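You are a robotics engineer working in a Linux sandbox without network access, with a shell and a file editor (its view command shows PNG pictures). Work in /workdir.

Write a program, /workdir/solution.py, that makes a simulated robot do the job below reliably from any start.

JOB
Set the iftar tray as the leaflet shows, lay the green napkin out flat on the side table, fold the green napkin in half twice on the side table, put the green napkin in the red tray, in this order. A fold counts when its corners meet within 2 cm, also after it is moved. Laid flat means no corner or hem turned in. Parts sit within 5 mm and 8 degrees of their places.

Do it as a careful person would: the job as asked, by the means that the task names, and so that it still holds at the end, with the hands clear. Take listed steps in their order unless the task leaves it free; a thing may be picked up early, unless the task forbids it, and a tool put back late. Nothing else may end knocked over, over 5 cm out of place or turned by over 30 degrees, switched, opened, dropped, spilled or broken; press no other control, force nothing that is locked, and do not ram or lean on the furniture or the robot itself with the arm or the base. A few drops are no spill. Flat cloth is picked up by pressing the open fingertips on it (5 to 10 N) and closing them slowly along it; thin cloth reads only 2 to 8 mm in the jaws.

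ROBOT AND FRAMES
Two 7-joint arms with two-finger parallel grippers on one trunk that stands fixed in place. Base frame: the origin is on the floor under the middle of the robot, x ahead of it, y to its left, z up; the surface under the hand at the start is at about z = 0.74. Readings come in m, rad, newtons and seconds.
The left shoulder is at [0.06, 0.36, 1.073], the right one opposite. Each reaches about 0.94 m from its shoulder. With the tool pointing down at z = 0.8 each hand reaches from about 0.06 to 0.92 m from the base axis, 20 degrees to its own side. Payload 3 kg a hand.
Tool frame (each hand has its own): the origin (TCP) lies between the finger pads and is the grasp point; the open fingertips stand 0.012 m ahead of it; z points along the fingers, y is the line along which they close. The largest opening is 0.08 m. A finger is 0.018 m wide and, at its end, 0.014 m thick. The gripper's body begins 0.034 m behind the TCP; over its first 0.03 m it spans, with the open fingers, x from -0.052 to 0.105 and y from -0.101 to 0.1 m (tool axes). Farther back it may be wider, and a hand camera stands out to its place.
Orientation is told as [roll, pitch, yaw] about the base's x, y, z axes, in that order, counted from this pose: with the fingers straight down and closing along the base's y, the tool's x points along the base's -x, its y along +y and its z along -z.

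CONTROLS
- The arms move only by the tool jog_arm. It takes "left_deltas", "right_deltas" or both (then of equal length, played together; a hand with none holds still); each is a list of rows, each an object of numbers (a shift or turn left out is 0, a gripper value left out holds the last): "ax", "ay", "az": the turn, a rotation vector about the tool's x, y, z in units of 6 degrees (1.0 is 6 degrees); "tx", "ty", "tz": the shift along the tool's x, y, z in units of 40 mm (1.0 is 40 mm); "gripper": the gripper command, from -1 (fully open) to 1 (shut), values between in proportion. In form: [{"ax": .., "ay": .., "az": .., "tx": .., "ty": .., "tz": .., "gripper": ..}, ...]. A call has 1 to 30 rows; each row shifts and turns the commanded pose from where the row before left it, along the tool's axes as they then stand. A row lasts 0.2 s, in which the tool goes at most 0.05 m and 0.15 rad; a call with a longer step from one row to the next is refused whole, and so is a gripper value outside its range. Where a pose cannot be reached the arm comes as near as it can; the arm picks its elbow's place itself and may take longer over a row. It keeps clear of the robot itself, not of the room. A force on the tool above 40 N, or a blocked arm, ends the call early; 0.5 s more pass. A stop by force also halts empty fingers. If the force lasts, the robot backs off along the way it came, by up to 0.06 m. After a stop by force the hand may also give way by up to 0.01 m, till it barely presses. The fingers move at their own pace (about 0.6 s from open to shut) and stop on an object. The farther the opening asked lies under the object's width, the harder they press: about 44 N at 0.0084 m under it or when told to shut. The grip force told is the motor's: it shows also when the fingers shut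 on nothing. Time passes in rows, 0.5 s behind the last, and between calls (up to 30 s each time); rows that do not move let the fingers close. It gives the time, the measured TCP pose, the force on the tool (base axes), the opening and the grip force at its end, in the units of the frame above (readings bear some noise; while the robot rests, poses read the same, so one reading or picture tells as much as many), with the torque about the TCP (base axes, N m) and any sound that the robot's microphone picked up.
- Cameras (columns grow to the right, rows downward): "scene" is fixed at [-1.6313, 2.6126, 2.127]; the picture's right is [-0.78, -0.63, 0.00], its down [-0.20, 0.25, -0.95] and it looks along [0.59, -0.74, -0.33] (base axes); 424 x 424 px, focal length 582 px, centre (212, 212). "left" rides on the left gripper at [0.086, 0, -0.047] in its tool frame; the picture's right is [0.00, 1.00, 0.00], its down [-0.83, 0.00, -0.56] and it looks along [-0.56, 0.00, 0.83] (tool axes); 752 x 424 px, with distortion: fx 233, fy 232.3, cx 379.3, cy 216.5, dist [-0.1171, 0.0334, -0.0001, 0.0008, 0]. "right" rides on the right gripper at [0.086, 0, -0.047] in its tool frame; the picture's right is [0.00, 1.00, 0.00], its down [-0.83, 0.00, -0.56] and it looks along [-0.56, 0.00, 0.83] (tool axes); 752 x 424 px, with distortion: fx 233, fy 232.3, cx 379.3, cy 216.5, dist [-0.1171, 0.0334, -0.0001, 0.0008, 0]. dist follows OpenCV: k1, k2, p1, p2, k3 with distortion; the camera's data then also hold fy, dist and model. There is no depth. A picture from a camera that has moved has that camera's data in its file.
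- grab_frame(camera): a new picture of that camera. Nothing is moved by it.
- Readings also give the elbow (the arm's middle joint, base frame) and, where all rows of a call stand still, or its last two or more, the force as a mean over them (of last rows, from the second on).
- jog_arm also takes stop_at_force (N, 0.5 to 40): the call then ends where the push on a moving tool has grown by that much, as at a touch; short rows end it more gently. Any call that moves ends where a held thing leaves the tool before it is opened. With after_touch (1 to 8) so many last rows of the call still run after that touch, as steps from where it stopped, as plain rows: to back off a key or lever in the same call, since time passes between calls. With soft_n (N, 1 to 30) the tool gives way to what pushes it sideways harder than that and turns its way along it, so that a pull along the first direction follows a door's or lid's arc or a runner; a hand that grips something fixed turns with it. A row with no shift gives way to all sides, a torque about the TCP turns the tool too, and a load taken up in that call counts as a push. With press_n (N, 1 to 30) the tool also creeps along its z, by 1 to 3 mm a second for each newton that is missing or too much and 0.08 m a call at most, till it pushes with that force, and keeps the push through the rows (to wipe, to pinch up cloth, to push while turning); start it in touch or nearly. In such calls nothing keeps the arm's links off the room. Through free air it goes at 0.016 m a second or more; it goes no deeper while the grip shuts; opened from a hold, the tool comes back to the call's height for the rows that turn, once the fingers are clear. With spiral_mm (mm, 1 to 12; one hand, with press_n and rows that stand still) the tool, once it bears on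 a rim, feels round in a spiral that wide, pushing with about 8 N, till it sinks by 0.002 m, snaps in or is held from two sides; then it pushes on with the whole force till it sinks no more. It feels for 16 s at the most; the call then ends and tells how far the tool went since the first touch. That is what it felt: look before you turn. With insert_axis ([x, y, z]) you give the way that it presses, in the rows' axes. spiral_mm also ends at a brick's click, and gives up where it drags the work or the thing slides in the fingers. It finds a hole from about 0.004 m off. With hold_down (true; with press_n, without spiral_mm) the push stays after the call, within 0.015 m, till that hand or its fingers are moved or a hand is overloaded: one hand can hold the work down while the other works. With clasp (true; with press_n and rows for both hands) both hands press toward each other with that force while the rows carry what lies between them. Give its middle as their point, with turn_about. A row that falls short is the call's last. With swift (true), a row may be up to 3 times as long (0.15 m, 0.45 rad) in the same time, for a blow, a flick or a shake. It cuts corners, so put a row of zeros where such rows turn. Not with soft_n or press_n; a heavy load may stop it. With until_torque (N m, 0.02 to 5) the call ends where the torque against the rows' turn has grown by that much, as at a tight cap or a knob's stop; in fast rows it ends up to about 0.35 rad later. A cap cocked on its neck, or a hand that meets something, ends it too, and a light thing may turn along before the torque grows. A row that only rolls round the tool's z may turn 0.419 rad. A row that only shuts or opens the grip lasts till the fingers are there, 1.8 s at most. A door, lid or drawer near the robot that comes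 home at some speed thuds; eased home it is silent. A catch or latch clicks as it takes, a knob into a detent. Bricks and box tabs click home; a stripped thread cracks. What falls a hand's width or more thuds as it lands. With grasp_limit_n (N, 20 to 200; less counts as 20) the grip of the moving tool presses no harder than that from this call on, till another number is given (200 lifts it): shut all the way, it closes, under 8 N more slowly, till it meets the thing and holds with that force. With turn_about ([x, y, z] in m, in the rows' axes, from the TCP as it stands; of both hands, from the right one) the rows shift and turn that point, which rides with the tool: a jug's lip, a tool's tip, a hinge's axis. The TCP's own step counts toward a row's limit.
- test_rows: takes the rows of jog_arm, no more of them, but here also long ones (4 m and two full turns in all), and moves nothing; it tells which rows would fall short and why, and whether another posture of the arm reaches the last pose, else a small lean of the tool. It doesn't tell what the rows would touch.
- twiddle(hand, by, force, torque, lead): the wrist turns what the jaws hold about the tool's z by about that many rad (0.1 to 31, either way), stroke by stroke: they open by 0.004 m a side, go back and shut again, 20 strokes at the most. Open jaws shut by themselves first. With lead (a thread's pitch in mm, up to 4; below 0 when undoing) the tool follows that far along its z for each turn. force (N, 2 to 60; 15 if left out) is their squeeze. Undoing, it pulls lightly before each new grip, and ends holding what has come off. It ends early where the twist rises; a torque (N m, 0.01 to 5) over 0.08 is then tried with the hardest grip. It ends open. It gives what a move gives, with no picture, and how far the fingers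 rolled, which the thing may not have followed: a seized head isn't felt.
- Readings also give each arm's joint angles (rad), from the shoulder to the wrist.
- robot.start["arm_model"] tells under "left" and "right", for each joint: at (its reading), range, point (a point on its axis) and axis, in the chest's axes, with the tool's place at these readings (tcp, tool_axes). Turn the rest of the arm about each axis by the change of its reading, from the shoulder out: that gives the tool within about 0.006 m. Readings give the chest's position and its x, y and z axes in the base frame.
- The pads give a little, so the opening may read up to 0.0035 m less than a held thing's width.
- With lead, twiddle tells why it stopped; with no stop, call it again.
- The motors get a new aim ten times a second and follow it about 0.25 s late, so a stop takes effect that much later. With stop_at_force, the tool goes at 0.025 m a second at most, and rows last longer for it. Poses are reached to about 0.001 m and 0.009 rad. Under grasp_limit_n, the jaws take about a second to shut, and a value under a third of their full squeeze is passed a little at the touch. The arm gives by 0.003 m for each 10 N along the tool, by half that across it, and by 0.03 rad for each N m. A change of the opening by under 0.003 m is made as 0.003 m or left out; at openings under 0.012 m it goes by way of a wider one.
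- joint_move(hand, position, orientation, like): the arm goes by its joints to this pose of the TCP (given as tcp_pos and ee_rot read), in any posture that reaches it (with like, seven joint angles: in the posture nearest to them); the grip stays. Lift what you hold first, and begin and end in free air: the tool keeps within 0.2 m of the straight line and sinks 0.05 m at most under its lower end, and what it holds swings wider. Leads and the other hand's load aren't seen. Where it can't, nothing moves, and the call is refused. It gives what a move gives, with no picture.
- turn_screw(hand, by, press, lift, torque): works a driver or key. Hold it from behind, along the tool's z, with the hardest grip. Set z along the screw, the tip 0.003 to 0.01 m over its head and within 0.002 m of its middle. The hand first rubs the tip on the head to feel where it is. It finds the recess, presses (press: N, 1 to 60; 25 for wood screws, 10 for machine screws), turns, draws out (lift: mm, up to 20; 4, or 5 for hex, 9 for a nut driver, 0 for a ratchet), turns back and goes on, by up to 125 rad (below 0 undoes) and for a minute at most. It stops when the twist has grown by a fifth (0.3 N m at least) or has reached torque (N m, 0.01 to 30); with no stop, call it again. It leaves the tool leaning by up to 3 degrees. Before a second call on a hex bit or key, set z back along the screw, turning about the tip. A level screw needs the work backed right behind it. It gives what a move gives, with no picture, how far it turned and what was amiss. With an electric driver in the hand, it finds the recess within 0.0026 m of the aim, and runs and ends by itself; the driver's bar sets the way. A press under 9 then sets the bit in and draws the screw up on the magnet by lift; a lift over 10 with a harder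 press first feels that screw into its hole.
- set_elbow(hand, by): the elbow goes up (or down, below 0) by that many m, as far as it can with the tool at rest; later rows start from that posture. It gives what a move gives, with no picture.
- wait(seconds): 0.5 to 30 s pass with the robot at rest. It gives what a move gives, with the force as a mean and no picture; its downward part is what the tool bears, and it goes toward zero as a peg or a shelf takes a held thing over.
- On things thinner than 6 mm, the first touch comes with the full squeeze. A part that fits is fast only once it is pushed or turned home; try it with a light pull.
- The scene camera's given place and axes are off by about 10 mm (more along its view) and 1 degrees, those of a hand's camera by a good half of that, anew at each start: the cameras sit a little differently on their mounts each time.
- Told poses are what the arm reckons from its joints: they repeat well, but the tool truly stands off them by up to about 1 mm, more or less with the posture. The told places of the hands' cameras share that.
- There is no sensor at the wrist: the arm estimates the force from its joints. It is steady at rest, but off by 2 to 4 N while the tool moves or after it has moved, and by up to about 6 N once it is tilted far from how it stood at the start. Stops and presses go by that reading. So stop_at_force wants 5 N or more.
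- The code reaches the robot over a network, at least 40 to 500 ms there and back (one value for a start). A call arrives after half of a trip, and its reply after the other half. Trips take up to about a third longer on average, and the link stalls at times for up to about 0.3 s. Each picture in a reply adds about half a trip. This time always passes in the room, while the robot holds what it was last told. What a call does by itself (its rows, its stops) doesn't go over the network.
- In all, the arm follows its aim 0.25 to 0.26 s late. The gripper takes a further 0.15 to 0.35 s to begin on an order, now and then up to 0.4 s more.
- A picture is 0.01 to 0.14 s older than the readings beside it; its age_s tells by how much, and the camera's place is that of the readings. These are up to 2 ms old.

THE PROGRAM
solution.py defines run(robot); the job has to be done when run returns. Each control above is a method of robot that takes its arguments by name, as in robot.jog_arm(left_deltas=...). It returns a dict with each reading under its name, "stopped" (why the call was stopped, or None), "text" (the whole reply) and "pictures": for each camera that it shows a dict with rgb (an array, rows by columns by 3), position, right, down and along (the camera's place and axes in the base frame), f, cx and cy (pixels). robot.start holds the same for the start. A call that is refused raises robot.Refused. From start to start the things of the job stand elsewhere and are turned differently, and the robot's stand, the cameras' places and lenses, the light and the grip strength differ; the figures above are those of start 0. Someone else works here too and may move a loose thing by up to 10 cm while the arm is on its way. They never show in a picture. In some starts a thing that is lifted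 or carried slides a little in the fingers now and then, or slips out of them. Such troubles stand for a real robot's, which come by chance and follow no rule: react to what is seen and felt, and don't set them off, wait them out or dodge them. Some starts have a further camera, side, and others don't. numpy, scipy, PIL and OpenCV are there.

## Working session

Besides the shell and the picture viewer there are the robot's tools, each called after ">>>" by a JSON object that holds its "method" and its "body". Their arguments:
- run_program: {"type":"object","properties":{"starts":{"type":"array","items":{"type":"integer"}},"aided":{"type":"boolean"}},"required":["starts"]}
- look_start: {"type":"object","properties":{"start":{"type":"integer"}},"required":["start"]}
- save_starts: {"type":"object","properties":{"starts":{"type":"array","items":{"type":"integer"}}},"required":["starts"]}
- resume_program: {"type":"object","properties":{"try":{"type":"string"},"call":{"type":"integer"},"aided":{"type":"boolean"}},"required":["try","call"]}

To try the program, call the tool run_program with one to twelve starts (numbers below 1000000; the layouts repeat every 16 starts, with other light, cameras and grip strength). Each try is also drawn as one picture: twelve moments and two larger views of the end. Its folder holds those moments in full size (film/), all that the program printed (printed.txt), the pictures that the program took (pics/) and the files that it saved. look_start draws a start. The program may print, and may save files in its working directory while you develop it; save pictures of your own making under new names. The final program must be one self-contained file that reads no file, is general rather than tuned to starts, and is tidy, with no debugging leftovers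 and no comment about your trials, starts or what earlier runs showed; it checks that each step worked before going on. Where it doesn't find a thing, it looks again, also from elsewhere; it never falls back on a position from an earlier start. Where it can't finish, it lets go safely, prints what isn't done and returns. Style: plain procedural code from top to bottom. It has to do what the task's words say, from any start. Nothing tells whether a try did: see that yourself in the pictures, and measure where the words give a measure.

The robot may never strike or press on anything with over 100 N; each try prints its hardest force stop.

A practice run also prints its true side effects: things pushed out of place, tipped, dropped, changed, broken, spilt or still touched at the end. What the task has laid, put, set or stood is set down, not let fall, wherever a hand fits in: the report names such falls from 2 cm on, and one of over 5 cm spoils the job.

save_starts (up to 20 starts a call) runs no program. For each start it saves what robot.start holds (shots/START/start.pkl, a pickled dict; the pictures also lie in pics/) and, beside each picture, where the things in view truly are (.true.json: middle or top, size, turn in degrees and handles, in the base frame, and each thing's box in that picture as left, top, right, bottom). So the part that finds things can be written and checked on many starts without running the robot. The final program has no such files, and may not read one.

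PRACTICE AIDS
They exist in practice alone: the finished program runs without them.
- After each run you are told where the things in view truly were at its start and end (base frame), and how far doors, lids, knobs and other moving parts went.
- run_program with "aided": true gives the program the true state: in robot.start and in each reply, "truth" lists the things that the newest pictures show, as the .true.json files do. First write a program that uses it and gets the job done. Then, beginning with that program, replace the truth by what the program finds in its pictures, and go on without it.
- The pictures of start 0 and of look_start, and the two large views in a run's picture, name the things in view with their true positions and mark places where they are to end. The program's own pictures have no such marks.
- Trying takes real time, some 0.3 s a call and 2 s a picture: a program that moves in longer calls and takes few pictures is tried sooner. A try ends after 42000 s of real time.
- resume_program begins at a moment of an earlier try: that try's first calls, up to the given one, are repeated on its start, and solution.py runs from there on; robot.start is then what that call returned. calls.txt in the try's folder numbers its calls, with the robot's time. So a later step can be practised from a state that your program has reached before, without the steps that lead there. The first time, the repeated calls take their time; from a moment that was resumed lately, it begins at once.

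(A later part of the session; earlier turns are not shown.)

```bash
cd /workdir && wc -l src/*.py && cat src/j_cloth.py
```

```text
   216 src/a_motion.py
    91 src/b_camera.py
   124 src/c_tray.py
   263 src/d_room.py
   298 src/e_parts.py
   376 src/f_setting.py
   117 src/h_napkin.py
   139 src/i_air.py
   366 src/j_cloth.py
    16 src/k_run.py
  2006 total


# ---------------------------------------------------------------- handling cloth

NAPKIN_TURNS = 30     # how often the napkin is looked at and worked on, at most
PINCH_GAP = 0.04
PINCH_Z = TABLE_Z + TIP + 0.005
TOWARD_ROBOT = direction(180)
LEFTWARD = direction(90)
# Stances of a pair of hands: the yaw against their way and the pitch, of the left and of the right one.
FACING = ((90, -25), (-90, -20))
ALIKE = ((-90, 0), (-90, 0))
# Ways of drawing hanging cloth down onto the table: distance still to go, height, and the hands' roll.
FLAT_LAY = ((0.29, 0.32, 20), (0.25, 0.28, 20), (0.12, 0.13, 20), (0.03, 0.045, 20), (0.0, 0.03, 20))
HALF_LAY = ((0.23, 0.18, 25), (0.22, 0.15, 25), (0.18, 0.138, 25), (0.145, 0.128, 25), (0.1, 0.11, 25),
            (0.055, 0.08, 20), (0.02, 0.045, 12), (0.0, 0.028, 5))
# The folded napkin's way: part of the way to the tray and height; then distance beyond the middle of its place, and height.
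BRUSH = ((0.15, 0.885), (0.35, 0.868), (0.55, 0.85), (0.75, 0.82), (1, 0.805))
OVER_RIM = ((-0.08, 0.805), (-0.03, 0.785), (0.03, 0.775), (0.048, 0.774))


def holds_cloth(hand):
    return 0.0011 < gap(hand) < 0.012


def shut_on_cloth(hand):
    jog({hand: [{"gripper": grip_value(0.022)}, {"gripper": 1.0}, {}]}, grasp_limit_n=200)
    return holds_cloth(hand)


def hover(hand, place, axes):
    """Bring the open fingers over a place on the napkin, and make sure that it still lies under both."""
    travel(hand, (place + 0.05 * UP, axes), 0.86, PINCH_GAP)
    view = look(hand)
    tips = [raised(place[:2] + side * 0.027 * axes[:2, 1] + 0.007 * circle(8), place[2] - TIP) for side in (1, -1)]
    require(sample(cloth_pixels(view), project(view, tips)).mean(1).min() > 0.8, "the napkin is no longer where it was seen")


def pinch(poses):
    """Press the open fingertips on the cloth, close them along it and lift a little."""
    for hand in poses:
        hover(hand, *poses[hand])
    follow({hand: [(place + rise * UP, axes) for rise in (0.012, 0.005, 0.0)] for hand, (place, axes) in poses.items()}, step=0.015)
    closing = [{"gripper": grip_value(opening)} for opening in (0.033, 0.026, 0.019, 0.012, 0.0)]
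    jog({hand: [{}] * 4 + closing + [{}] for hand in poses}, press_n=7, grasp_limit_n=200)
    follow({hand: [(place + 0.02 * UP, axes)] for hand, (place, axes) in poses.items()}, step=0.007)
    require(all(holds_cloth(hand) for hand in poses), "the pinch took no cloth")


def rolled(axes, way, roll):
    """The axes with the wrist leaned along way."""
    return turn(np.cross(UP, at(way, 0)), roll) @ axes


def pair(middle, way, span, z, stance, roll=0.0):
    """Poses of both hands, span apart on a line across way."""
    return {hand: (at(middle - side * left_of(way) * span / 2, z), rolled(attitude(heading(way) + yaw, pitch), way, roll))
            for hand, side, (yaw, pitch) in zip(HANDS, (1, -1), stance)}


def laying(end, span, stance, profile):
    """The steps of both hands along a profile, with less roll where an upright hand's wrist would have to bend back too far."""
    steps = []
    for back, height, most in profile:
        for roll in np.linspace(most, 0, 11):
            poses = pair(end - back * TOWARD_ROBOT, TOWARD_ROBOT, span, TABLE_Z + height, stance, roll)
            if stance == FACING or all(wrist_of(hand, *poses[hand])[2] > -17 for hand in HANDS):
                break
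        steps.append(poses)
    return steps


def free_around(points):
    """How far these places on the table keep from its edges, the tray and the leaflet."""
    front, left = S["table"]
    beyond = np.vstack([np.abs(within(S["tray"], points)) - TRAY_HALF, np.abs(within(S["leaflet"], points) - [0, 0.1]) - [0.215, 0.1]])
    apart = np.linalg.norm(np.maximum(beyond, 0), axis=1) + np.minimum(beyond.max(1), 0)
    return min(points[:, 0].min() - front, left - points[:, 1].max(), apart.min())


def best_end(width, span, stance, profile):
    """Where beside the tray a lay of cloth of this width should end, to leave cloth and arms the most room."""
    swept = np.array(list(itertools.product(np.linspace(0, profile[0][0] + 0.01, 7), np.linspace(-width / 2, width / 2, 7))))

    def room(end):
        steps = laying(end, span, stance, (profile[0], profile[-1])) + [pair(end + [0.05, 0], TOWARD_ROBOT, 0.24, PINCH_Z, ALIKE)]
        reach = min(reach_margin(hand, *poses[hand]) for poses in steps for hand in HANDS)
        return min(free_around(end + swept), reach + 0.015, 0.04) + 0.1 * reach - 0.05 * end[1]

    def passes_tray(end):
        low = np.linspace(profile[-1], np.add(profile[-1], (0.18, 0, 0)), 7)
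        return all(clearance(*poses["right"], PINCH_GAP) > 0.012 for poses in laying(end, span + 0.04, stance, low))

    ends = sorted(plan_grid([0.25, S["tray"][1] + 0.2], [0.46, S["tray"][1] + 0.46], 0.0125).reshape(-1, 2), key=room, reverse=True)
    return next(filter(passes_tray, ends), ends[0])


def flat_end():
    return best_end(0.32, 0.267, FACING, FLAT_LAY)


def let_go(hand, opening, shift):
    """Open the fingers a little, draw them off the cloth by shift, and rise."""
    set_fingers(hand, opening)
    place, axes = pose(hand)
    follow({hand: [(place + at(shift, 0.03), axes), (place + at(shift, 0.05), axes), in_reach(hand, at(place, 0.96), axes)]}, step=0.025)


# ---------------------------------------------------------------- spreading the napkin

HANGING = np.array([0.5, 0.18])       # where both hands can work on the napkin in the air
HANGING_Z = 1.36
WATCHING = at(HANGING + [0.03, -0.2], 1.12), attitude(100, -65)      # the right hand's pose for looking at it there


def grips_on(hand, napkin):
    """Poses in which the hand can pinch the napkin near a corner, with both fingertips well on the cloth and off the tray's rim."""
    for corner, diagonal in corners_of(napkin):
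        for (along, inward), side in itertools.product(((0.06, 0.03), (0.06, 0.06), (0.09, 0.03), (0.09, 0.06)), (1, -1)):
            hem, across = direction(diagonal - 45 * side), direction(diagonal + 45 * side)
            xy = corner + (along - 0.003) * hem + (inward - 0.003) * across
            tips = xy + np.outer([-0.027, 0.027], hem)
            in_tray = (np.abs(within(S["tray"], tips)) < TRAY_HALF - 0.025).all()
            if min(depth_in(napkin, tip) for tip in tips) > 0.014 and (in_tray or free_around(tips) > 0.025):
                place = at(xy, PINCH_Z + in_tray * (TRAY_Z - TABLE_Z))
                poses = ((place, attitude(heading(across) + more, pitch)) for pitch in (0, -12, 12, -22, 22) for more in (0, 180))
                yield from itertools.islice((p for p in poses if reach_margin(hand, *p) > 0.005 and clearance(*p, PINCH_GAP) > 0.008), 1)


def lift_napkin(hand, napkin, skip):
    """Pinch the napkin and lift it till it hangs. Tells whether this hand had room for that."""
    grips = list(itertools.islice(grips_on(hand, napkin), 6))
    if not grips:
        return False
    place, axes = grips[skip % len(grips)]
    park(other(hand))
    pinch({hand: (place, axes)})
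    clear = place[:2] + 0.4 * (napkin["middle"] - place[:2])
    follow({hand: [in_reach(hand, at(clear, 0.95), axes), in_reach(hand, at(clear, 1.15), attitude(60 if hand == "right" else -60, -30))]})
    require(holds_cloth(hand), "the napkin slipped out")
    return True


def fingers_up(twist, pitch=-160):
    return axes_of([twist, *angles_of("left", attitude(-110, pitch))[1:]])


def take_lowest_corner():
    """Take the hanging napkin's lowest corner with the left hand, and let it hang from that."""
    follow({"right": [(at(HANGING, 1.28), attitude(60, -45)), (at(HANGING, 1.55), attitude(60, -70))]})
    beside, below = at(HANGING + [0.06, 0.2], 1.2), at(HANGING + [0.05, 0.045], 1.165)
    follow({"left": [(beside + [-0.05, 0.1, 0], attitude(-110, -50)), (beside, attitude(-110, -100))]}, opening=MAX_GAP)
    views = [look("left")]
    for twist in (-170, -110, -50, 10):
        move("left", below + 0.07 * at(unit(fingers_up(twist)[:2, 0]), 0), fingers_up(twist))
        views.append(look("left"))
    found = lowest_tip(views, pose("right")[0] + [0.02, 0.02, 0])
    require(found and found[0][2] < 1.3, "no corner of the napkin hangs free")
    tip, way, plane = found
    twist = min(range(-140, 40, 3), key=lambda a: abs(fingers_up(a)[:2, 1] @ direction(plane)))
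    follow({"left": [(tip - 0.045 * UP, fingers_up(twist)), (tip + 0.02 * way, fingers_up(twist))]}, step=0.03)
    require(shut_on_cloth("left"), "the left hand missed the corner")
    level = pose("right")[1]
    follow({"left": [(at(HANGING + [0, 0.12], 1.27), fingers_up(twist, -90)), (at(HANGING + [0, 0.12], 1.33), attitude(-65))],
            "right": [(at(HANGING - [0, 0.06], 1.43), level), (at(HANGING - [0, 0.13], 1.33), level)]}, step=0.03)
    set_fingers("right", MAX_GAP)
    follow({"right": [(at(HANGING - [0, 0.3], 1.33), level), (at(HANGING + [0.03, -0.25], 1.1), attitude(100, -60)), WATCHING]})


def turn_and_watch(yaws):
    """Turn the hanging napkin before the right camera. Gives the views as if the camera had gone round it."""
    views = []
    for yaw in yaws:
        follow({"left": [(at(HANGING, HANGING_Z), attitude(yaw))] * (3 if views else 10)})
        view = look("right")
        clear_pixels(view)
        back = turn(UP, -angles_of("left", pose("left")[1])[0])
        views.append(dict(view, tool=(back @ (view["tool"][0] - pose("left")[0]), back @ view["tool"][1])))
    return views


def take_side_corner():
    """Take a corner next to the one that the left hand holds with the right hand."""
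    for _ in range(2):
        worth, corner, wing = wing_in(turn_and_watch(range(-205, 71, 25)))
        require(worth > 1.35, "no side corner of the napkin hangs free")
        twist = heading(corner) + wrap(heading(-wing) - heading(corner))
        yaw = np.clip(-80 - twist + 10 * np.sign(twist), -220, 88)
        follow({"left": [(at(HANGING, HANGING_Z), attitude(yaw))] * 8})
        place = pose("left")[0] + turn(UP, yaw) @ (corner + 0.015 * wing - 0.016 * unit(corner))
        axes = attitude(100, -100)
        before = place - 0.08 * at(direction(100 + np.clip(wrap(heading(wing) + yaw - 100), -30, 30) / 2), 0)
        move("right", before, axes, opening=0.05)
        move("right", place, axes, step=0.02)
        if shut_on_cloth("right"):
            return
        follow({"right": [(before, axes), WATCHING]}, opening=MAX_GAP)
    raise RuntimeError("the right hand missed the side corner")


def lay_flat():
    """Stretch the hem between the two hands, and draw the napkin down onto the table behind it."""
    (top, axes), low = pose("left"), pose("right")[0]
    span, yaw = np.linalg.norm(top - low), angles_of("left", axes)[0]
    steps, end = [], flat_end()
    for part in np.linspace(0, 1, 7)[1:]:
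        middle = (1 - part) * (top + low) / 2 + part * np.array([0.54, end[1], 1.14])
        half = unit((1 - part) * unit(top - low) + [0, part, 0]) * span / 2
        steps.append({"left": (middle + half, axes_of([yaw + part * (-90 - yaw), -25 * part, 0])),
                      "right": (middle - half, attitude(100 - 10 * part, -100 + 80 * part))})
    follow(by_hand(steps))
    require(all(holds_cloth(hand) for hand in HANDS), "a corner slipped out")
    follow(by_hand(laying(end, span, FACING, FLAT_LAY)), step=0.023)
    jog({hand: [{"gripper": grip_value(0.06)}] for hand in HANDS})
    follow(by_hand(laying(end, span + 0.05, FACING, ((-0.015, 0.06, 20), (-0.015, 0.08, 20), (0.05, 0.14, 0), (0.05, 0.24, 0)))), step=0.03)


def trail_down(hand):
    """Lay the napkin that hangs from this hand on the table, its lowest corner trailing, and let it go."""
    axes = attitude(-60 if hand == "left" else 60)
    way = direction(200)
    end = flat_end() - [0, 0.04]
    if pose(hand)[0][2] > 0.95:
        profile = ((0.3, 1.17), (0.3, 1.12), (0.16, 0.92), (0.04, 0.79), (0.0, 0.768))
        follow({hand: [in_reach(hand, at(end - back * way, z), axes) for back, z in profile]}, step=0.04)
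    else:
        move(hand, at(pose(hand)[0], 0.775), step=0.025)
    let_go(hand, 0.06, 0.015 * way)


def spread(napkin, skip):
    """Lay the napkin out flat, or else bring it where the right hand can take it."""
    if lift_napkin("right", napkin, skip):
        take_lowest_corner()
        take_side_corner()
        lay_flat()
    else:
        require(lift_napkin("left", napkin, skip), "there is no room to pinch the napkin")
        trail_down("left")


# ---------------------------------------------------------------- folding the napkin, and putting it in the tray

def fold_line(napkin, ends, way):
    """Middle, way and span for a pair of hands on the napkin's middle line, the left hand near ends[0]."""
    left, right = (halfway(napkin, xy, way) for xy in ends)
    return (left + right) / 2, left_of(unit(left - right)), np.linalg.norm(left - right)


def fold_once(napkin):
    """Pinch the middle line, lift it till both halves hang together, and lay them down."""
    edge, way, width = edge_toward(napkin, TOWARD_ROBOT)
    middle, way, span = fold_line(napkin, edge - way * width / 2 + np.outer([-0.12, 0.12], left_of(way)), way)
    end = best_end(0.31, span, ALIKE, HALF_LAY)
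    pinch(pair(middle, way, span, PINCH_Z, ALIKE))
    follow(by_hand([pair(middle, way, span, 0.92, ALIKE, 10)] + laying(end, span, ALIKE, HALF_LAY)), step=0.023)
    require(all(holds_cloth(hand) for hand in HANDS), "the fold slipped out")


def fold_again():
    """Carry the left hand's end of the folded edge in an arc over the napkin, to where the right hand let go of the other."""
    middle, radius = (pose("left")[0] + pose("right")[0]) / 2, np.linalg.norm(pose("left")[0] - pose("right")[0]) / 2
    let_go("right", 0.02, 0.004 * TOWARD_ROBOT)
    park("right")
    path = []
    for angle in range(10, 181, 10):
        rise = np.interp(angle, [0, 30, 80, 140, 180], [0, 0.053, 0.08, 0.045, 0])
        path.append((middle + at(np.sqrt(radius ** 2 - rise ** 2) * direction(90 - angle), rise), attitude(90 - angle)))
    follow({"left": path}, step=0.02)
    let_go("left", 0.02, 0.004 * TOWARD_ROBOT)


def slide_over_edge(napkin):
    """Press the fingertips on the folded napkin and slide it till the crease of its second fold juts over the table's edge."""
    edge, outward, width = edge_toward(napkin, LEFTWARD)
    start = edge - outward * width / 2
    goal = np.array([np.clip(start[0], 0.45, 0.55), S["table"][1] + 0.03 - width / 2])
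    path = [(at(start + part * (goal - start), PINCH_Z), attitude(-45 + part * (90 - heading(outward)))) for part in np.linspace(0, 1, 16)]
    hover("left", *path[0])
    move("left", *path[0], step=0.015)
    require(not jog({"left": [{}] * 5 + [row_between(a, b) for a, b in zip(path, path[1:])]}, press_n=7), "the napkin did not slide")
    let_go("left", PINCH_GAP, (0, 0))


def take_crease():
    """Raise the jutting crease on one finger, take all its layers by their faces, and lift the napkin till it hangs."""
    x = pose("left")[0][0]

    def beside(out, z, roll=75):
        return np.array([x, S["table"][1] + out, z]), rolled(attitude(0), LEFTWARD, roll)

    follow({"left": [beside(0.06, 0.85)]}, opening=0.07)
    follow({"left": [beside(0.06, 0.733), beside(0.009, 0.733), beside(0.011, 0.772)]}, step=0.015)
    jog({"left": [{"gripper": grip_value(opening)} for opening in (0.055, 0.04)]})
    require(shut_on_cloth("left"), "the fingers missed the crease")
    follow({"left": [beside(0.0, 0.82, 50), beside(-0.04, 0.87, 20), beside(-0.08, 0.92, 0)]}, step=0.024)


def way_into_tray(start):
    """Poses that draw the hanging napkin along the table and over the rim into the tray's free end, clear of the parts; and their way."""
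    way = min((direction(S["tray"][2] + more) for more in (0, 90, 180)), key=lambda w: w[1])
    for aside, roll in itertools.product((0, -0.01, -0.018), (15, 5)):
        middle = placed(S["tray"], FREE_END + [aside, -0.003])
        places = [at(start + part * (middle - 0.2 * way - start), z) for part, z in BRUSH]
        places += [at(middle + along * way, z) for along, z in OVER_RIM]
        path = [in_reach("left", place, rolled(attitude(heading(way) + 90), way, roll)) for place in places]
        if min(clearance(place + ahead * at(way, 0), axes, 0.02, ("tray",)) for place, axes in path for ahead in (0, 0.012)) > 0.008:
            return path, way
    raise RuntimeError("the hand finds no way into the tray")


def put_in_tray(napkin):
    """Take the folded napkin by its crease and draw it into the tray: the drag keeps its layers together."""
    slide_over_edge(napkin)
    take_crease()
    path, way = way_into_tray(pose("left")[0][:2])
    follow({"left": path}, step=0.02)
    let_go("left", 0.02, 0.012 * way)


def free_the_hands():
    """After a step on the napkin broke off: put down what is held, and take both hands away."""
    holding = [hand for hand in HANDS if holds_cloth(hand)]
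    if len(holding) == 2 and pose("left")[0][2] < 0.95:
        attempt(follow, {hand: [(at(pose(hand)[0], 0.78), pose(hand)[1])] for hand in HANDS}, step=0.025)
        holding = []
    empty = [hand for hand in HANDS if hand not in holding[:1]]
    for hand in empty:
        if pose(hand)[0][2] < 0.765:
            attempt(move, hand, at(pose(hand)[0], 0.77), step=0.015)
        set_fingers(hand, 0.05)
    attempt(follow, {hand: [(pose(hand)[0] - 0.06 * pose(hand)[1][:, 2], pose(hand)[1])] for hand in empty})
    for hand in empty:
        attempt(park, hand)
    for hand in holding[:1]:
        attempt(trail_down, hand)


def see_to_napkin(done):
    """Look at the napkin and do what comes next with it, till it lies folded in the tray. Keeps account in done."""
    spreads, mishaps = 0, 0
    middle = flat_end() + [0.13, -0.05]
    for _ in range(NAPKIN_TURNS):
        try:
            park("right")
            napkin = see_napkin(middle)
            middle = flat_end() + [0.13, 0]
            done -= {FOLD}
            if LAY in done and lies_folded(napkin) and mishaps < 3:
                done.add(FOLD)
                if (np.abs(within(S["tray"], napkin["outline"])) < TRAY_HALF).all():
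                    done.add(PUT)
                    return
                put_in_tray(napkin)
                middle = placed(S["tray"], FREE_END)
            elif lies_flat(napkin) and mishaps < 3:
                done.add(LAY)
                fold_once(napkin)
                fold_again()
            else:
                spreads, mishaps = spreads + 1, 0
                spread(napkin, (spreads - 1) // 2)
        except (RuntimeError, S["robot"].Refused) as trouble:
            print(f"A step with the napkin broke off: {trouble}.")
            mishaps += 1
            free_the_hands()
```

```bash
cd /workdir && cat src/i_air.py && cat exp/common.py && cat exp/e25.py
```

```text
# ---------------------------------------------------------------- seeing the hanging napkin

def cloth_pixels(view):
    """1 where the picture shows the napkin."""
    if "cloth" not in view:
        red, green, blue = np.moveaxis(cv2.GaussianBlur(view["rgb"].astype(np.float32), (0, 0), 0.8), -1, 0)
        greenness = (green - red) / (green + 15)
        plain = np.median(greenness[np.abs(greenness) < 0.15])
        mask = ((greenness > plain + 0.14) & (green > 1.08 * blue)).astype(np.uint8)
        mask = cv2.morphologyEx(mask, cv2.MORPH_OPEN, np.ones((2, 2)))
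        mask = cv2.morphologyEx(mask, cv2.MORPH_CLOSE, cv2.getStructuringElement(cv2.MORPH_ELLIPSE, (21, 21)))
        view["cloth"] = cv2.fillPoly(mask, cv2.findContours(mask, cv2.RETR_EXTERNAL, cv2.CHAIN_APPROX_SIMPLE)[0], 1)
        view["paleness"] = -greenness
        view["off_cloth"] = ndimage.distance_transform_edt(1 - view["cloth"]).astype(np.float32) * clear_pixels(view)
    return view["cloth"]


def off_cloth(views, points):
    """How far each point lies outside the napkin's outline in the view that shows it farthest out, in metres."""
    points = np.asarray(points)
    rows = np.resize(points.reshape(-1, 3), (points.size // 3000 + 1, 1000, 3))
    farthest = 0
    for view in views:
        cloth_pixels(view)
        depth = (rows - camera_pose(view)[0]) @ camera_pose(view)[1][:, 2]
        farthest = np.maximum(farthest, sample(view["off_cloth"], project(view, rows)) * depth / view["f"])
    return farthest.ravel()[:points.size // 3].reshape(points.shape[:-1])


def hull_of(views, low, high, cell):
    """The points of a box that no view shows to be free of cloth."""
    points = np.stack(np.meshgrid(*(np.arange(a, b, cell) for a, b in zip(low, high)), indexing="ij"), -1).reshape(-1, 3)
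    for view in views:
        points = points[off_cloth([view], points) < 0.004] if len(points) else points
    shown = sum(sample(cloth_pixels(view), project(view, points[:32000, None]))[:, 0] for view in views) if len(points) else 0
    return points[:32000][shown > len(views) / 2].reshape(-1, 3)


def wing_axes(places):
    """Corners under a hand at the origin, with the ways up their hems and along their wings.

    A place is x, y, the distance from the hand, the wing's heading, and the hem's slant within the wing."""
    corners = np.column_stack([places[:, :2], -np.sqrt(places[:, 2] ** 2 - (places[:, :2] ** 2).sum(1))])
    wings = raised(direction(places[:, 3]).T, 0)
    ups = -corners / places[:, 2:3] + places[:, 4:5] * wings
    ups /= np.linalg.norm(ups, axis=1, keepdims=True)
    wings -= ups * (wings * ups).sum(1, keepdims=True)
    return corners, ups, wings / np.linalg.norm(wings, axis=1, keepdims=True)


def corner_pixels(view, places):
    """Where the view shows each corner, a point 6 cm up its hem and one 3 cm along its wing."""
    corners, ups, wings = wing_axes(places)
    return project(view, np.stack([corners, corners + 0.06 * ups, corners + 0.03 * wings], 1))


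def corner_match(view, places, steps):
    """How well the view shows the checks at each place (1 at best), and how far their stripes run on beyond the hems (0 to 1)."""
    checks = [np.arange(1 - steps, count * steps + 1, dtype=np.float32) / steps for count in (3.5, 1.5)]
    corner, up, along = corner_pixels(view, places).astype(np.float32).swapaxes(0, 1)[:, :, None, None]
    pixels = (corner + (up - corner) * (0.005 + CHECK * checks[0][:, None, None]) / 0.06
              + (along - corner) * (0.005 + CHECK * checks[1][:, None]) / 0.03)
    pale = sample(view["paleness"], pixels.reshape(len(places), -1, 2)).reshape(pixels.shape[:3])
    stripes = [np.exp(-(wrap(c[c >= 0], 1) / 0.14) ** 2) for c in checks]
    pattern, inside = np.maximum.outer(*stripes), pale[:, steps - 1:, steps - 1:]
    match = (inside * (pattern - pattern.mean())).mean((1, 2)) / pattern.std() / (inside.std((1, 2)) + 0.004)
    overrun = 0
    for rows, stripe in zip((pale, pale.swapaxes(1, 2)), stripes):
        strength = (stripe - stripe.mean()) @ rows[:, steps - 1:]
        overrun = overrun + np.clip(strength[:, :steps // 2].mean(1) / np.maximum(strength[:, steps + 1:2 * steps - 2].mean(1), 1e-3), 0, 1) / 2
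    return match, overrun


def corner_guesses(views):
    """Distinct places within the napkin's outline at which the views show something like a side corner."""
    across = np.arange(-0.11, 0.11, 0.004)
    places = np.stack(np.meshgrid(across, across, 0.258, np.arange(0, 360, 20.0), 0.07), -1).reshape(-1, 5)
    corners, ups, wings = wing_axes(places)
    outside = sum(off_cloth([view], corners + 0.01 * ups + np.multiply.outer([0.012, 0.04], wings)).max(0) > 0.004 for view in views)
    places = np.vstack([places[outside < 3] + [0, 0, more, 0, 0] for more in np.arange(-0.008, 0.05, 0.005)])
    require(len(places), "the hanging napkin is not to be seen")
    worth = []
    for some in np.array_split(places, len(places) // 20000 + 1):
        matches, overruns = np.stack([corner_match(view, some, 4) for view in views], 1)
        worth += list((np.maximum(matches - 0.25, 0) * (1 - overruns)).sum(0))
    places, guesses = places[np.argsort(worth)[::-1][:5000]], []
    while len(places) and len(guesses) < 60:
        guesses.append(places[0])
        places = places[(np.linalg.norm(places[:, :3] - places[0, :3], axis=1) > 0.012) | (np.abs(wrap(places[:, 3] - places[0, 3])) > 45)]
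    return np.array(guesses)


def side_corners(views):
    """The side corners of a napkin that hangs by a corner from the origin, the surest first: worth, place and way along the wing."""
    places, chance = corner_guesses(views), np.random.default_rng(0)
    for leeway, keep in ((1.0, 20), (0.6, 10)):
        limit, fits = leeway * np.array([0.008, 0.008, 0.005, 30, 0.15]), []
        for view in views:
            best = places
            for scatter in (0.4, 0.28, 0.2, 0.14):
                near = best[:, None] + scatter * limit * chance.normal(size=(len(places), 50, 5)) * (np.arange(50) > 0)[:, None]
                near = np.clip(near, places[:, None] - limit, places[:, None] + limit)
                near[..., 4] = np.clip(near[..., 4], -0.2, 0.3)
                best = near[np.arange(len(places)), corner_match(view, near.reshape(-1, 5), 6)[0].reshape(len(places), -1).argmax(1)]
            fits.append((corner_pixels(view, best), *corner_match(view, best, 6)))
        pixels, matches, overruns = map(np.array, zip(*fits))
        weights = np.maximum(matches - 0.6, 0) * (1 - 1.5 * overruns)

        def misses(place, i):
            seen = np.array([corner_pixels(view, place[None])[0] for view in views]) - pixels[:, i]
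            return np.r_[(seen * np.sqrt(np.maximum(weights[:, i, None, None], 0))).ravel(), 0.2 * (place - places[i]) / limit]

        order = np.argsort(-weights.sum(0))[:keep]
        places = np.array([least_squares(misses, places[i], args=(i,), x_scale=limit, max_nfev=4).x for i in order])
    corners, _, wings = wing_axes(places)
    return list(zip(weights.sum(0)[order], corners, wings))


def lowest_tip(views, top):
    """The lowest corner of the napkin that hangs from top, the way from it into the cloth and its plane's heading, or None."""
    hull = hull_of(views, top - [0.15, 0.15, 0.46], top + [0.15, 0.15, -0.12], 0.006)
    if len(hull) < 50:
        return None
    tip = hull[hull[:, 2] < hull[:, 2].min() + 0.01].mean(0)
    for _ in range(2):
        way = unit(hull[np.linalg.norm(hull - tip, axis=1) < 0.06].mean(0) - tip)
        ends = []
        for view in views:
            here, beyond = project(view, [tip, tip - 0.01 * way])
            pixels = np.argwhere(cloth_pixels(view))[:, ::-1] - here
            ends.append(here + pixels[(pixels @ unit(beyond - here) - 0.6 * np.linalg.norm(pixels, axis=1)).argmax()])
        tip = least_squares(lambda p: np.ravel([project(view, p) for view in views]) - np.ravel(ends), tip, loss="cauchy", f_scale=4).x
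    section = hull[np.abs(np.linalg.norm(hull - tip, axis=1) - 0.04) < 0.008]
    if len(section) < 5:
        return None
    way = unit(section.mean(0) - tip)
    return tip - 0.006 * way, way, heading(np.linalg.eigh(np.cov(section[:, :2].T))[1][:, 1])


import pickle, time, builtins, sys, traceback
np.set_printoptions(precision=4,suppress=True,linewidth=200)
cv2.setNumThreads(1)
_f=open('log.txt','w'); _p=open('log.pkl','wb')
def print(*a,**k):
    k.pop('flush',None); builtins.print(*a,**k,file=_f,flush=True)
def tr(name):
    return [t for t in S.get('truth',[]) if t['name']==name]
def _truth(r):
    if r.get('truth'):
        names={t['name'] for t in r['truth']}
        S['truth']=[t for t in S.get('truth',[]) if t['name'] not in names]+r['truth']
def look(hand,tag=''):
    r=S['robot'].grab_frame(camera=hand); _truth(r)
    v=dict(r['pictures'][hand],hand=hand,tool=pose(hand),gap=gap(hand))
    S['npic']=S.get('npic',-1)+1
    who='/'.join(f.name for f in traceback.extract_stack()[:-1] if f.name in globals() and f.name not in('run','main','_run'))
    pickle.dump(dict(v,rgb=cv2.imencode('.png',v['rgb'])[1],truth=r.get('truth'),poses={h:pose(h) for h in HANDS},tag=tag or who,n=S['npic'],mount={h:m.copy() for h,m in S['mount'].items()},state={k:S[k] for k in ('tray','leaflet','table','board','wall') if k in S}),_p); _p.flush()
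    print(f"  [pic {S['npic']} {hand} call {S['robot'].n} t {S['reading']['time']} {who}]")
    v['n']=S['npic']
    return v
def rep(h,tag=''):
    r=S['reading']; print(tag,'call',S['robot'].n,'t',r['time'],round(time.time()-S['t0']),r['stopped'],pose(h)[0],angles_of(h,pose(h)[1]).round(1),'F',force(h),'gap',gap(h),r[h+'_finger_force'],flush=True)
def nap():
    n=tr('green napkin')[0]; print('   napkin',n['own_corners'],n['lies_open'],n['top_z']); return np.array(n['own_corners']),np.array(n['centre'])
def keep(name):
    pickle.dump({k:v for k,v in S.items() if k not in('robot','reading','t0','npic')},open(f'{name}.pkl','wb'))
def restore(path):
    S.update(pickle.load(open('/workdir/runs/'+path+'.pkl','rb')))
class Wrap:
    def __init__(s,r): s.r=r; s.n=0
    def __getattr__(s,k):
        a=getattr(s.r,k)
        if k in('start','Refused'): return a
        def f(**kw):
            s.n+=1; r=a(**kw); _truth(r)
            extra=[l for l in r['text'].split('\n') if not l.startswith(('time','left_','right_','chest','head pan','taken','left joints','right joints','stops so far'))]
            if extra and 'every row is in reach' not in r['text']: print('    !',s.n,k,' | '.join(extra)[:300])
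            if 'right_elbow' in r and r['right_elbow'][1]<min(-0.47,S.get('elb',0)-0.01): S['elb']=r['right_elbow'][1]; print('    elbow',s.n,r['right_elbow'],[f.name for f in traceback.extract_stack()][-6:-2])
            return r
        return f
_run=globals().get('run')
def run(robot):
    robot=Wrap(robot)
    S.update(robot=robot,reading=robot.start,truth=robot.start.get('truth',[]),t0=time.time(),mount={h:np.zeros(6) for h in HANDS},obstacles={},wall=-1.0,table=(0.0,1.0),held=None,loose=[],set=[])
    try: (globals().get('main') or _run)(robot)
    except Exception as e: print("EXC",repr(e),[(f.name,f.lineno) for f in traceback.extract_tb(e.__traceback__)][1:])
_TRAYS=np.array([[.552,-.247],[.529,-.245],[.491,-.283],[.422,-.032],[.424,-.219],[.45,-.042],[.49,-.126],[.411,-.118],[.537,-.228],[.464,.047],[.423,-.036],[.448,-.175],[.42,-.087],[.542,-.252],[.447,-.12],[.434,-.162]])
def layout():
    c=[t for t in tr('red tray') if 'centre' in t][0]['centre']; return int(np.linalg.norm(_TRAYS-c[:2],axis=1).argmin())
import os
START=int(os.getcwd().split('start')[-1]) if 'start' in os.getcwd() else -1
def spy(name,after=None):
    f=globals()[name]
    def g(*a,**k):
        short=lambda x:'{..}' if isinstance(x,dict) else '[..]' if isinstance(x,list) and x and isinstance(x[0],dict) else np.round(x,4) if isinstance(x,float) else x
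        r=f(*a,**k); print(f"{name} call {S['robot'].n} t {S['reading']['time']}:",*[short(x) for x in a],'->',short(r))
        if after: after(r,*a)
        return r
    globals()[name]=g
def true_room():
    T=[t for t in tr('red tray') if 'centre' in t][0]; note_tray(np.r_[T['centre'][:2],T['yaw']])
    L=tr('iftar tray leaflet')[0]; note_leaflet(np.r_[placed(np.r_[L['centre'][:2],L['yaw']],[0,-0.096]),L['yaw']])
    tb=tr('side table')[0]['top']; S['table']=(tb[0]-0.409,tb[1]+0.6185); S['wall']=tb[1]-0.61
RUNNO=int(os.path.basename(os.getcwd())[:3]) if 'start' in os.getcwd() else -1
def seen(n,*a):
    F,sd,ms=rectangle_of(n); print('   area',round(n['area']/0.09,3),n['whole'],F.round(3),(sd*1000).round(),(ms*1000).round())
    if tr('green napkin'):
        C,c=nap(); print('   dist',sorted(int(1000*np.linalg.norm(a-b)) for a,b in itertools.combinations(C,2)))
def rel(r,*a):
    if tr('green napkin'):
        C=np.array(tr('green napkin')[0]['own_corners']); print('   rel',((C-pose('left')[0])@turn(UP,angles_of('left',pose('left')[1])[0])*1000).round().astype(int).tolist())
def spy_cloth():
    spy('see_napkin',seen); spy('pinch',lambda r,P,*a:[rep(h,'   ') for h in P]); spy('lowest_tip',lambda *a:tr('green napkin') and nap()); spy('wing_in',rel)
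    spy('shut_on_cloth',lambda r,h:rep(h,'   '))
    for n in ('lift_napkin','take_lowest_corner','take_side_corner','lay_flat','fold_once','fold_again','draw_into_tray','free_the_hands'): spy(n,lambda *a,n=n:keep(n+str(S['robot'].n)))
def jts(tag=''):
    print('   joints',tag,*[np.round(S['reading'][h+'_joint angles'],2) for h in HANDS],*[np.round(S['reading'][h+'_elbow'],2) for h in HANDS])
def held(way,tag=''):
    C=np.array(tr('green napkin')[0]['own_corners']); m=(pose('left')[0]+pose('right')[0])/2
    L=np.column_stack([(C-m)[:,:2]@way,(C-m)[:,:2]@left_of(way),C[:,2]-TABLE_Z])
    print('  ',tag,'call',S['robot'].n,'h',int(1000*(m[2]-TABLE_Z)),(L*1000).round().astype(int).tolist(),'top',tr('green napkin')[0]['top_z'],[gap(h) for h in HANDS])
NAME={'cover':'glass cover','bowl':'date bowl','coaster':'steel coaster','date':'date','glass':'tea glass'}
MID={'cover':0.0075,'bowl':-0.0125,'coaster':-0.008,'date':0,'glass':-0.044}
def show(p):
    k=p['kind']; m=p['centre']+p['axis']*MID[k]; o=f"{k[:4]} {p.get('match',0):.2f} {m.round(3)} "
    if not tr(NAME[k]): return o+f"{tilt_of(p):.0f}"
    T=min(tr(NAME[k]),key=lambda t:np.linalg.norm(m-t['centre']))
    return o+f"e{np.round((m-T['centre'])*1000).astype(int)} {tilt_of(p):.0f}/{T['tilt']}"+(f" y{wrap(heading(p['axis'])-T['yaw']-(90 if k=='glass' else 0),180):.0f}" if k=='date' or tilt_of(p)>60 else '')
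def tray_truth():
    T=[t for t in tr('red tray') if 'centre' in t]
    if not T: return
    F=np.r_[T[0]['centre'][:2],T[0]['yaw']]; o=[]
    for k in NAME:
        for t in tr(NAME[k]):
            e=(within(F,t['centre'][:2])-(BOWL_RING if k in('bowl','date') else GLASS_RING))*1000
            if abs(e).max()<60: o.append(f"{k[:4]} {e.round(1)} z{t['centre'][2]} t{t['tilt']}"+(f" y{wrap(t['yaw']-F[2]-90,180):.0f}" if k=='date' else ''))
    print('TRUE',' | '.join(o))
def wrapf(name,after):
    f=globals()[name]
    def g(*a,**k):
        r=f(*a,**k); after(r,*a); return r
    g.__name__=name; globals()[name]=g
def slim(name):
    cut=lambda p:dict(p,views=[{k:x for k,x in v.items() if k not in('lines','clear','yellowness')} for v in p.get('views',[])[:3]])
    pickle.dump(dict({k:v for k,v in S.items() if k not in('robot','reading','t0','npic')},loose=[cut(p) for p in S['loose']],set=[dict(p,views=[]) for p in S['set']]),open(f'{name}.pkl','wb'))
def spy_elbow():
    wrapf('elbow_keeps_off_wall',lambda r,rows:r or print('   ELBOW NO',S['robot'].n,len(rows),np.round(S['reading']['right_joint angles'],2),[f.name for f in traceback.extract_stack()][-7:-3]))
    wrapf('swing_to',lambda *a:jts('swung'))
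def spy_tray():
    spy_elbow()
    def ref(r,views,*a):
        who=traceback.extract_stack()[-3].name
        if who not in('find_parts','measured','<genexpr>'): print('   fit',who,len(views),show(r))
    wrapf('refine',ref); wrapf('measured',ref)
    wrapf('survey',lambda *a:print('survey',' | '.join(show(p) for p in S['loose'])))
    wrapf('set_fingers',lambda r,h,*a:rep(h,'   fingers'))
    wrapf('set_next_part',lambda *a:(print('SET',len(S['set']),'call',S['robot'].n),tray_truth(),slim('set'+str(S['robot'].n))))
    wrapf('look_round',lambda *a:(print('room',S['robot'].n,S['tray'],S['table'],S['wall'],[(t['top'][0]-.409,t['top'][1]+.6185) for t in tr('side table')[:1]],[(t['centre'],t['yaw']) for t in tr('red tray') if 'centre' in t]),slim('room')))
def seen(n,*a):
    F,sd,ms=rectangle_of(n); o=f"   area {n['area']/0.09:.3f} {int(n['whole'])} {F.round(3)} {(sd*1000).round()} {(ms*1000).round()} blunt {1000*bluntness(n):.0f} flat {int(lies_flat(n))} folded {int(lies_folded(n))}"
    if tr('green napkin'):
        t=tr('green napkin')[0]; C=np.array(t['own_corners']); o+=f" TRUE open {t['lies_open']} top {t['top_z']} dist {sorted(int(1000*np.linalg.norm(a-b)) for a,b in itertools.combinations(C,2))}"
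    print(o); slim('nap'+str(S['robot'].n))
def spy_cloth():
    spy('see_napkin',seen); spy('pinch',lambda r,P,*a:[rep(h,'   ') for h in P]); spy('lowest_tip',lambda *a:tr('green napkin') and nap()); spy('wing_in',rel)
    spy('shut_on_cloth',lambda r,h:rep(h,'   '))
    for n in ('lift_napkin','take_lowest_corner','take_side_corner','lay_flat','fold_once','fold_again','slide_over_edge','take_crease','put_in_tray','free_the_hands'): spy(n,lambda *a:(jts(),tr('green napkin') and nap()))
class Enough(Exception): pass
def corners_rel():
    C=np.array(tr('green napkin')[0]['own_corners'])-pose('left')[0]
    i=np.linalg.norm(C,axis=1).argmin(); return np.roll(C,-i,0)
def hang():
    restore(f'086_start{START}/room'); S['obstacles'].pop('parts',None)
    move("left", [0.45, pose("left")[0][1] + 0.2, 1.07]); park('right')
    for k in range(3):
        try:
            n=see_napkin(flat_end()+[0.13,-0.05]); require(lift_napkin('right',n,k),'no room'); take_lowest_corner(); return True
        except RuntimeError as e: print('broke',e); free_the_hands(); park('right')
def main(robot):
    spy('shut_on_cloth',lambda r,h:rep(h,'   '))
    if not hang(): return
    keep('hung'); print('HUNG',robot.n)
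    top=at(HANGING,1.45)
    move('right',at(HANGING+[0.01,-0.1],0.98),attitude(100,-115))
    for a in ([0,0,0],[0,-45,0],[0,-75,0],[-30,-75,0],[30,-75,0],[0,-40,0],[0,0,0],[0,45,0],[0,0,0],[0,0,-45],[0,0,45],[0,0,0]):
        if attempt(follow,{'left':[(top,axes_of(a))]*8}):
            look('right',str(a)); print(a,robot.n,(corners_rel()*1000).round().astype(int).tolist())
```

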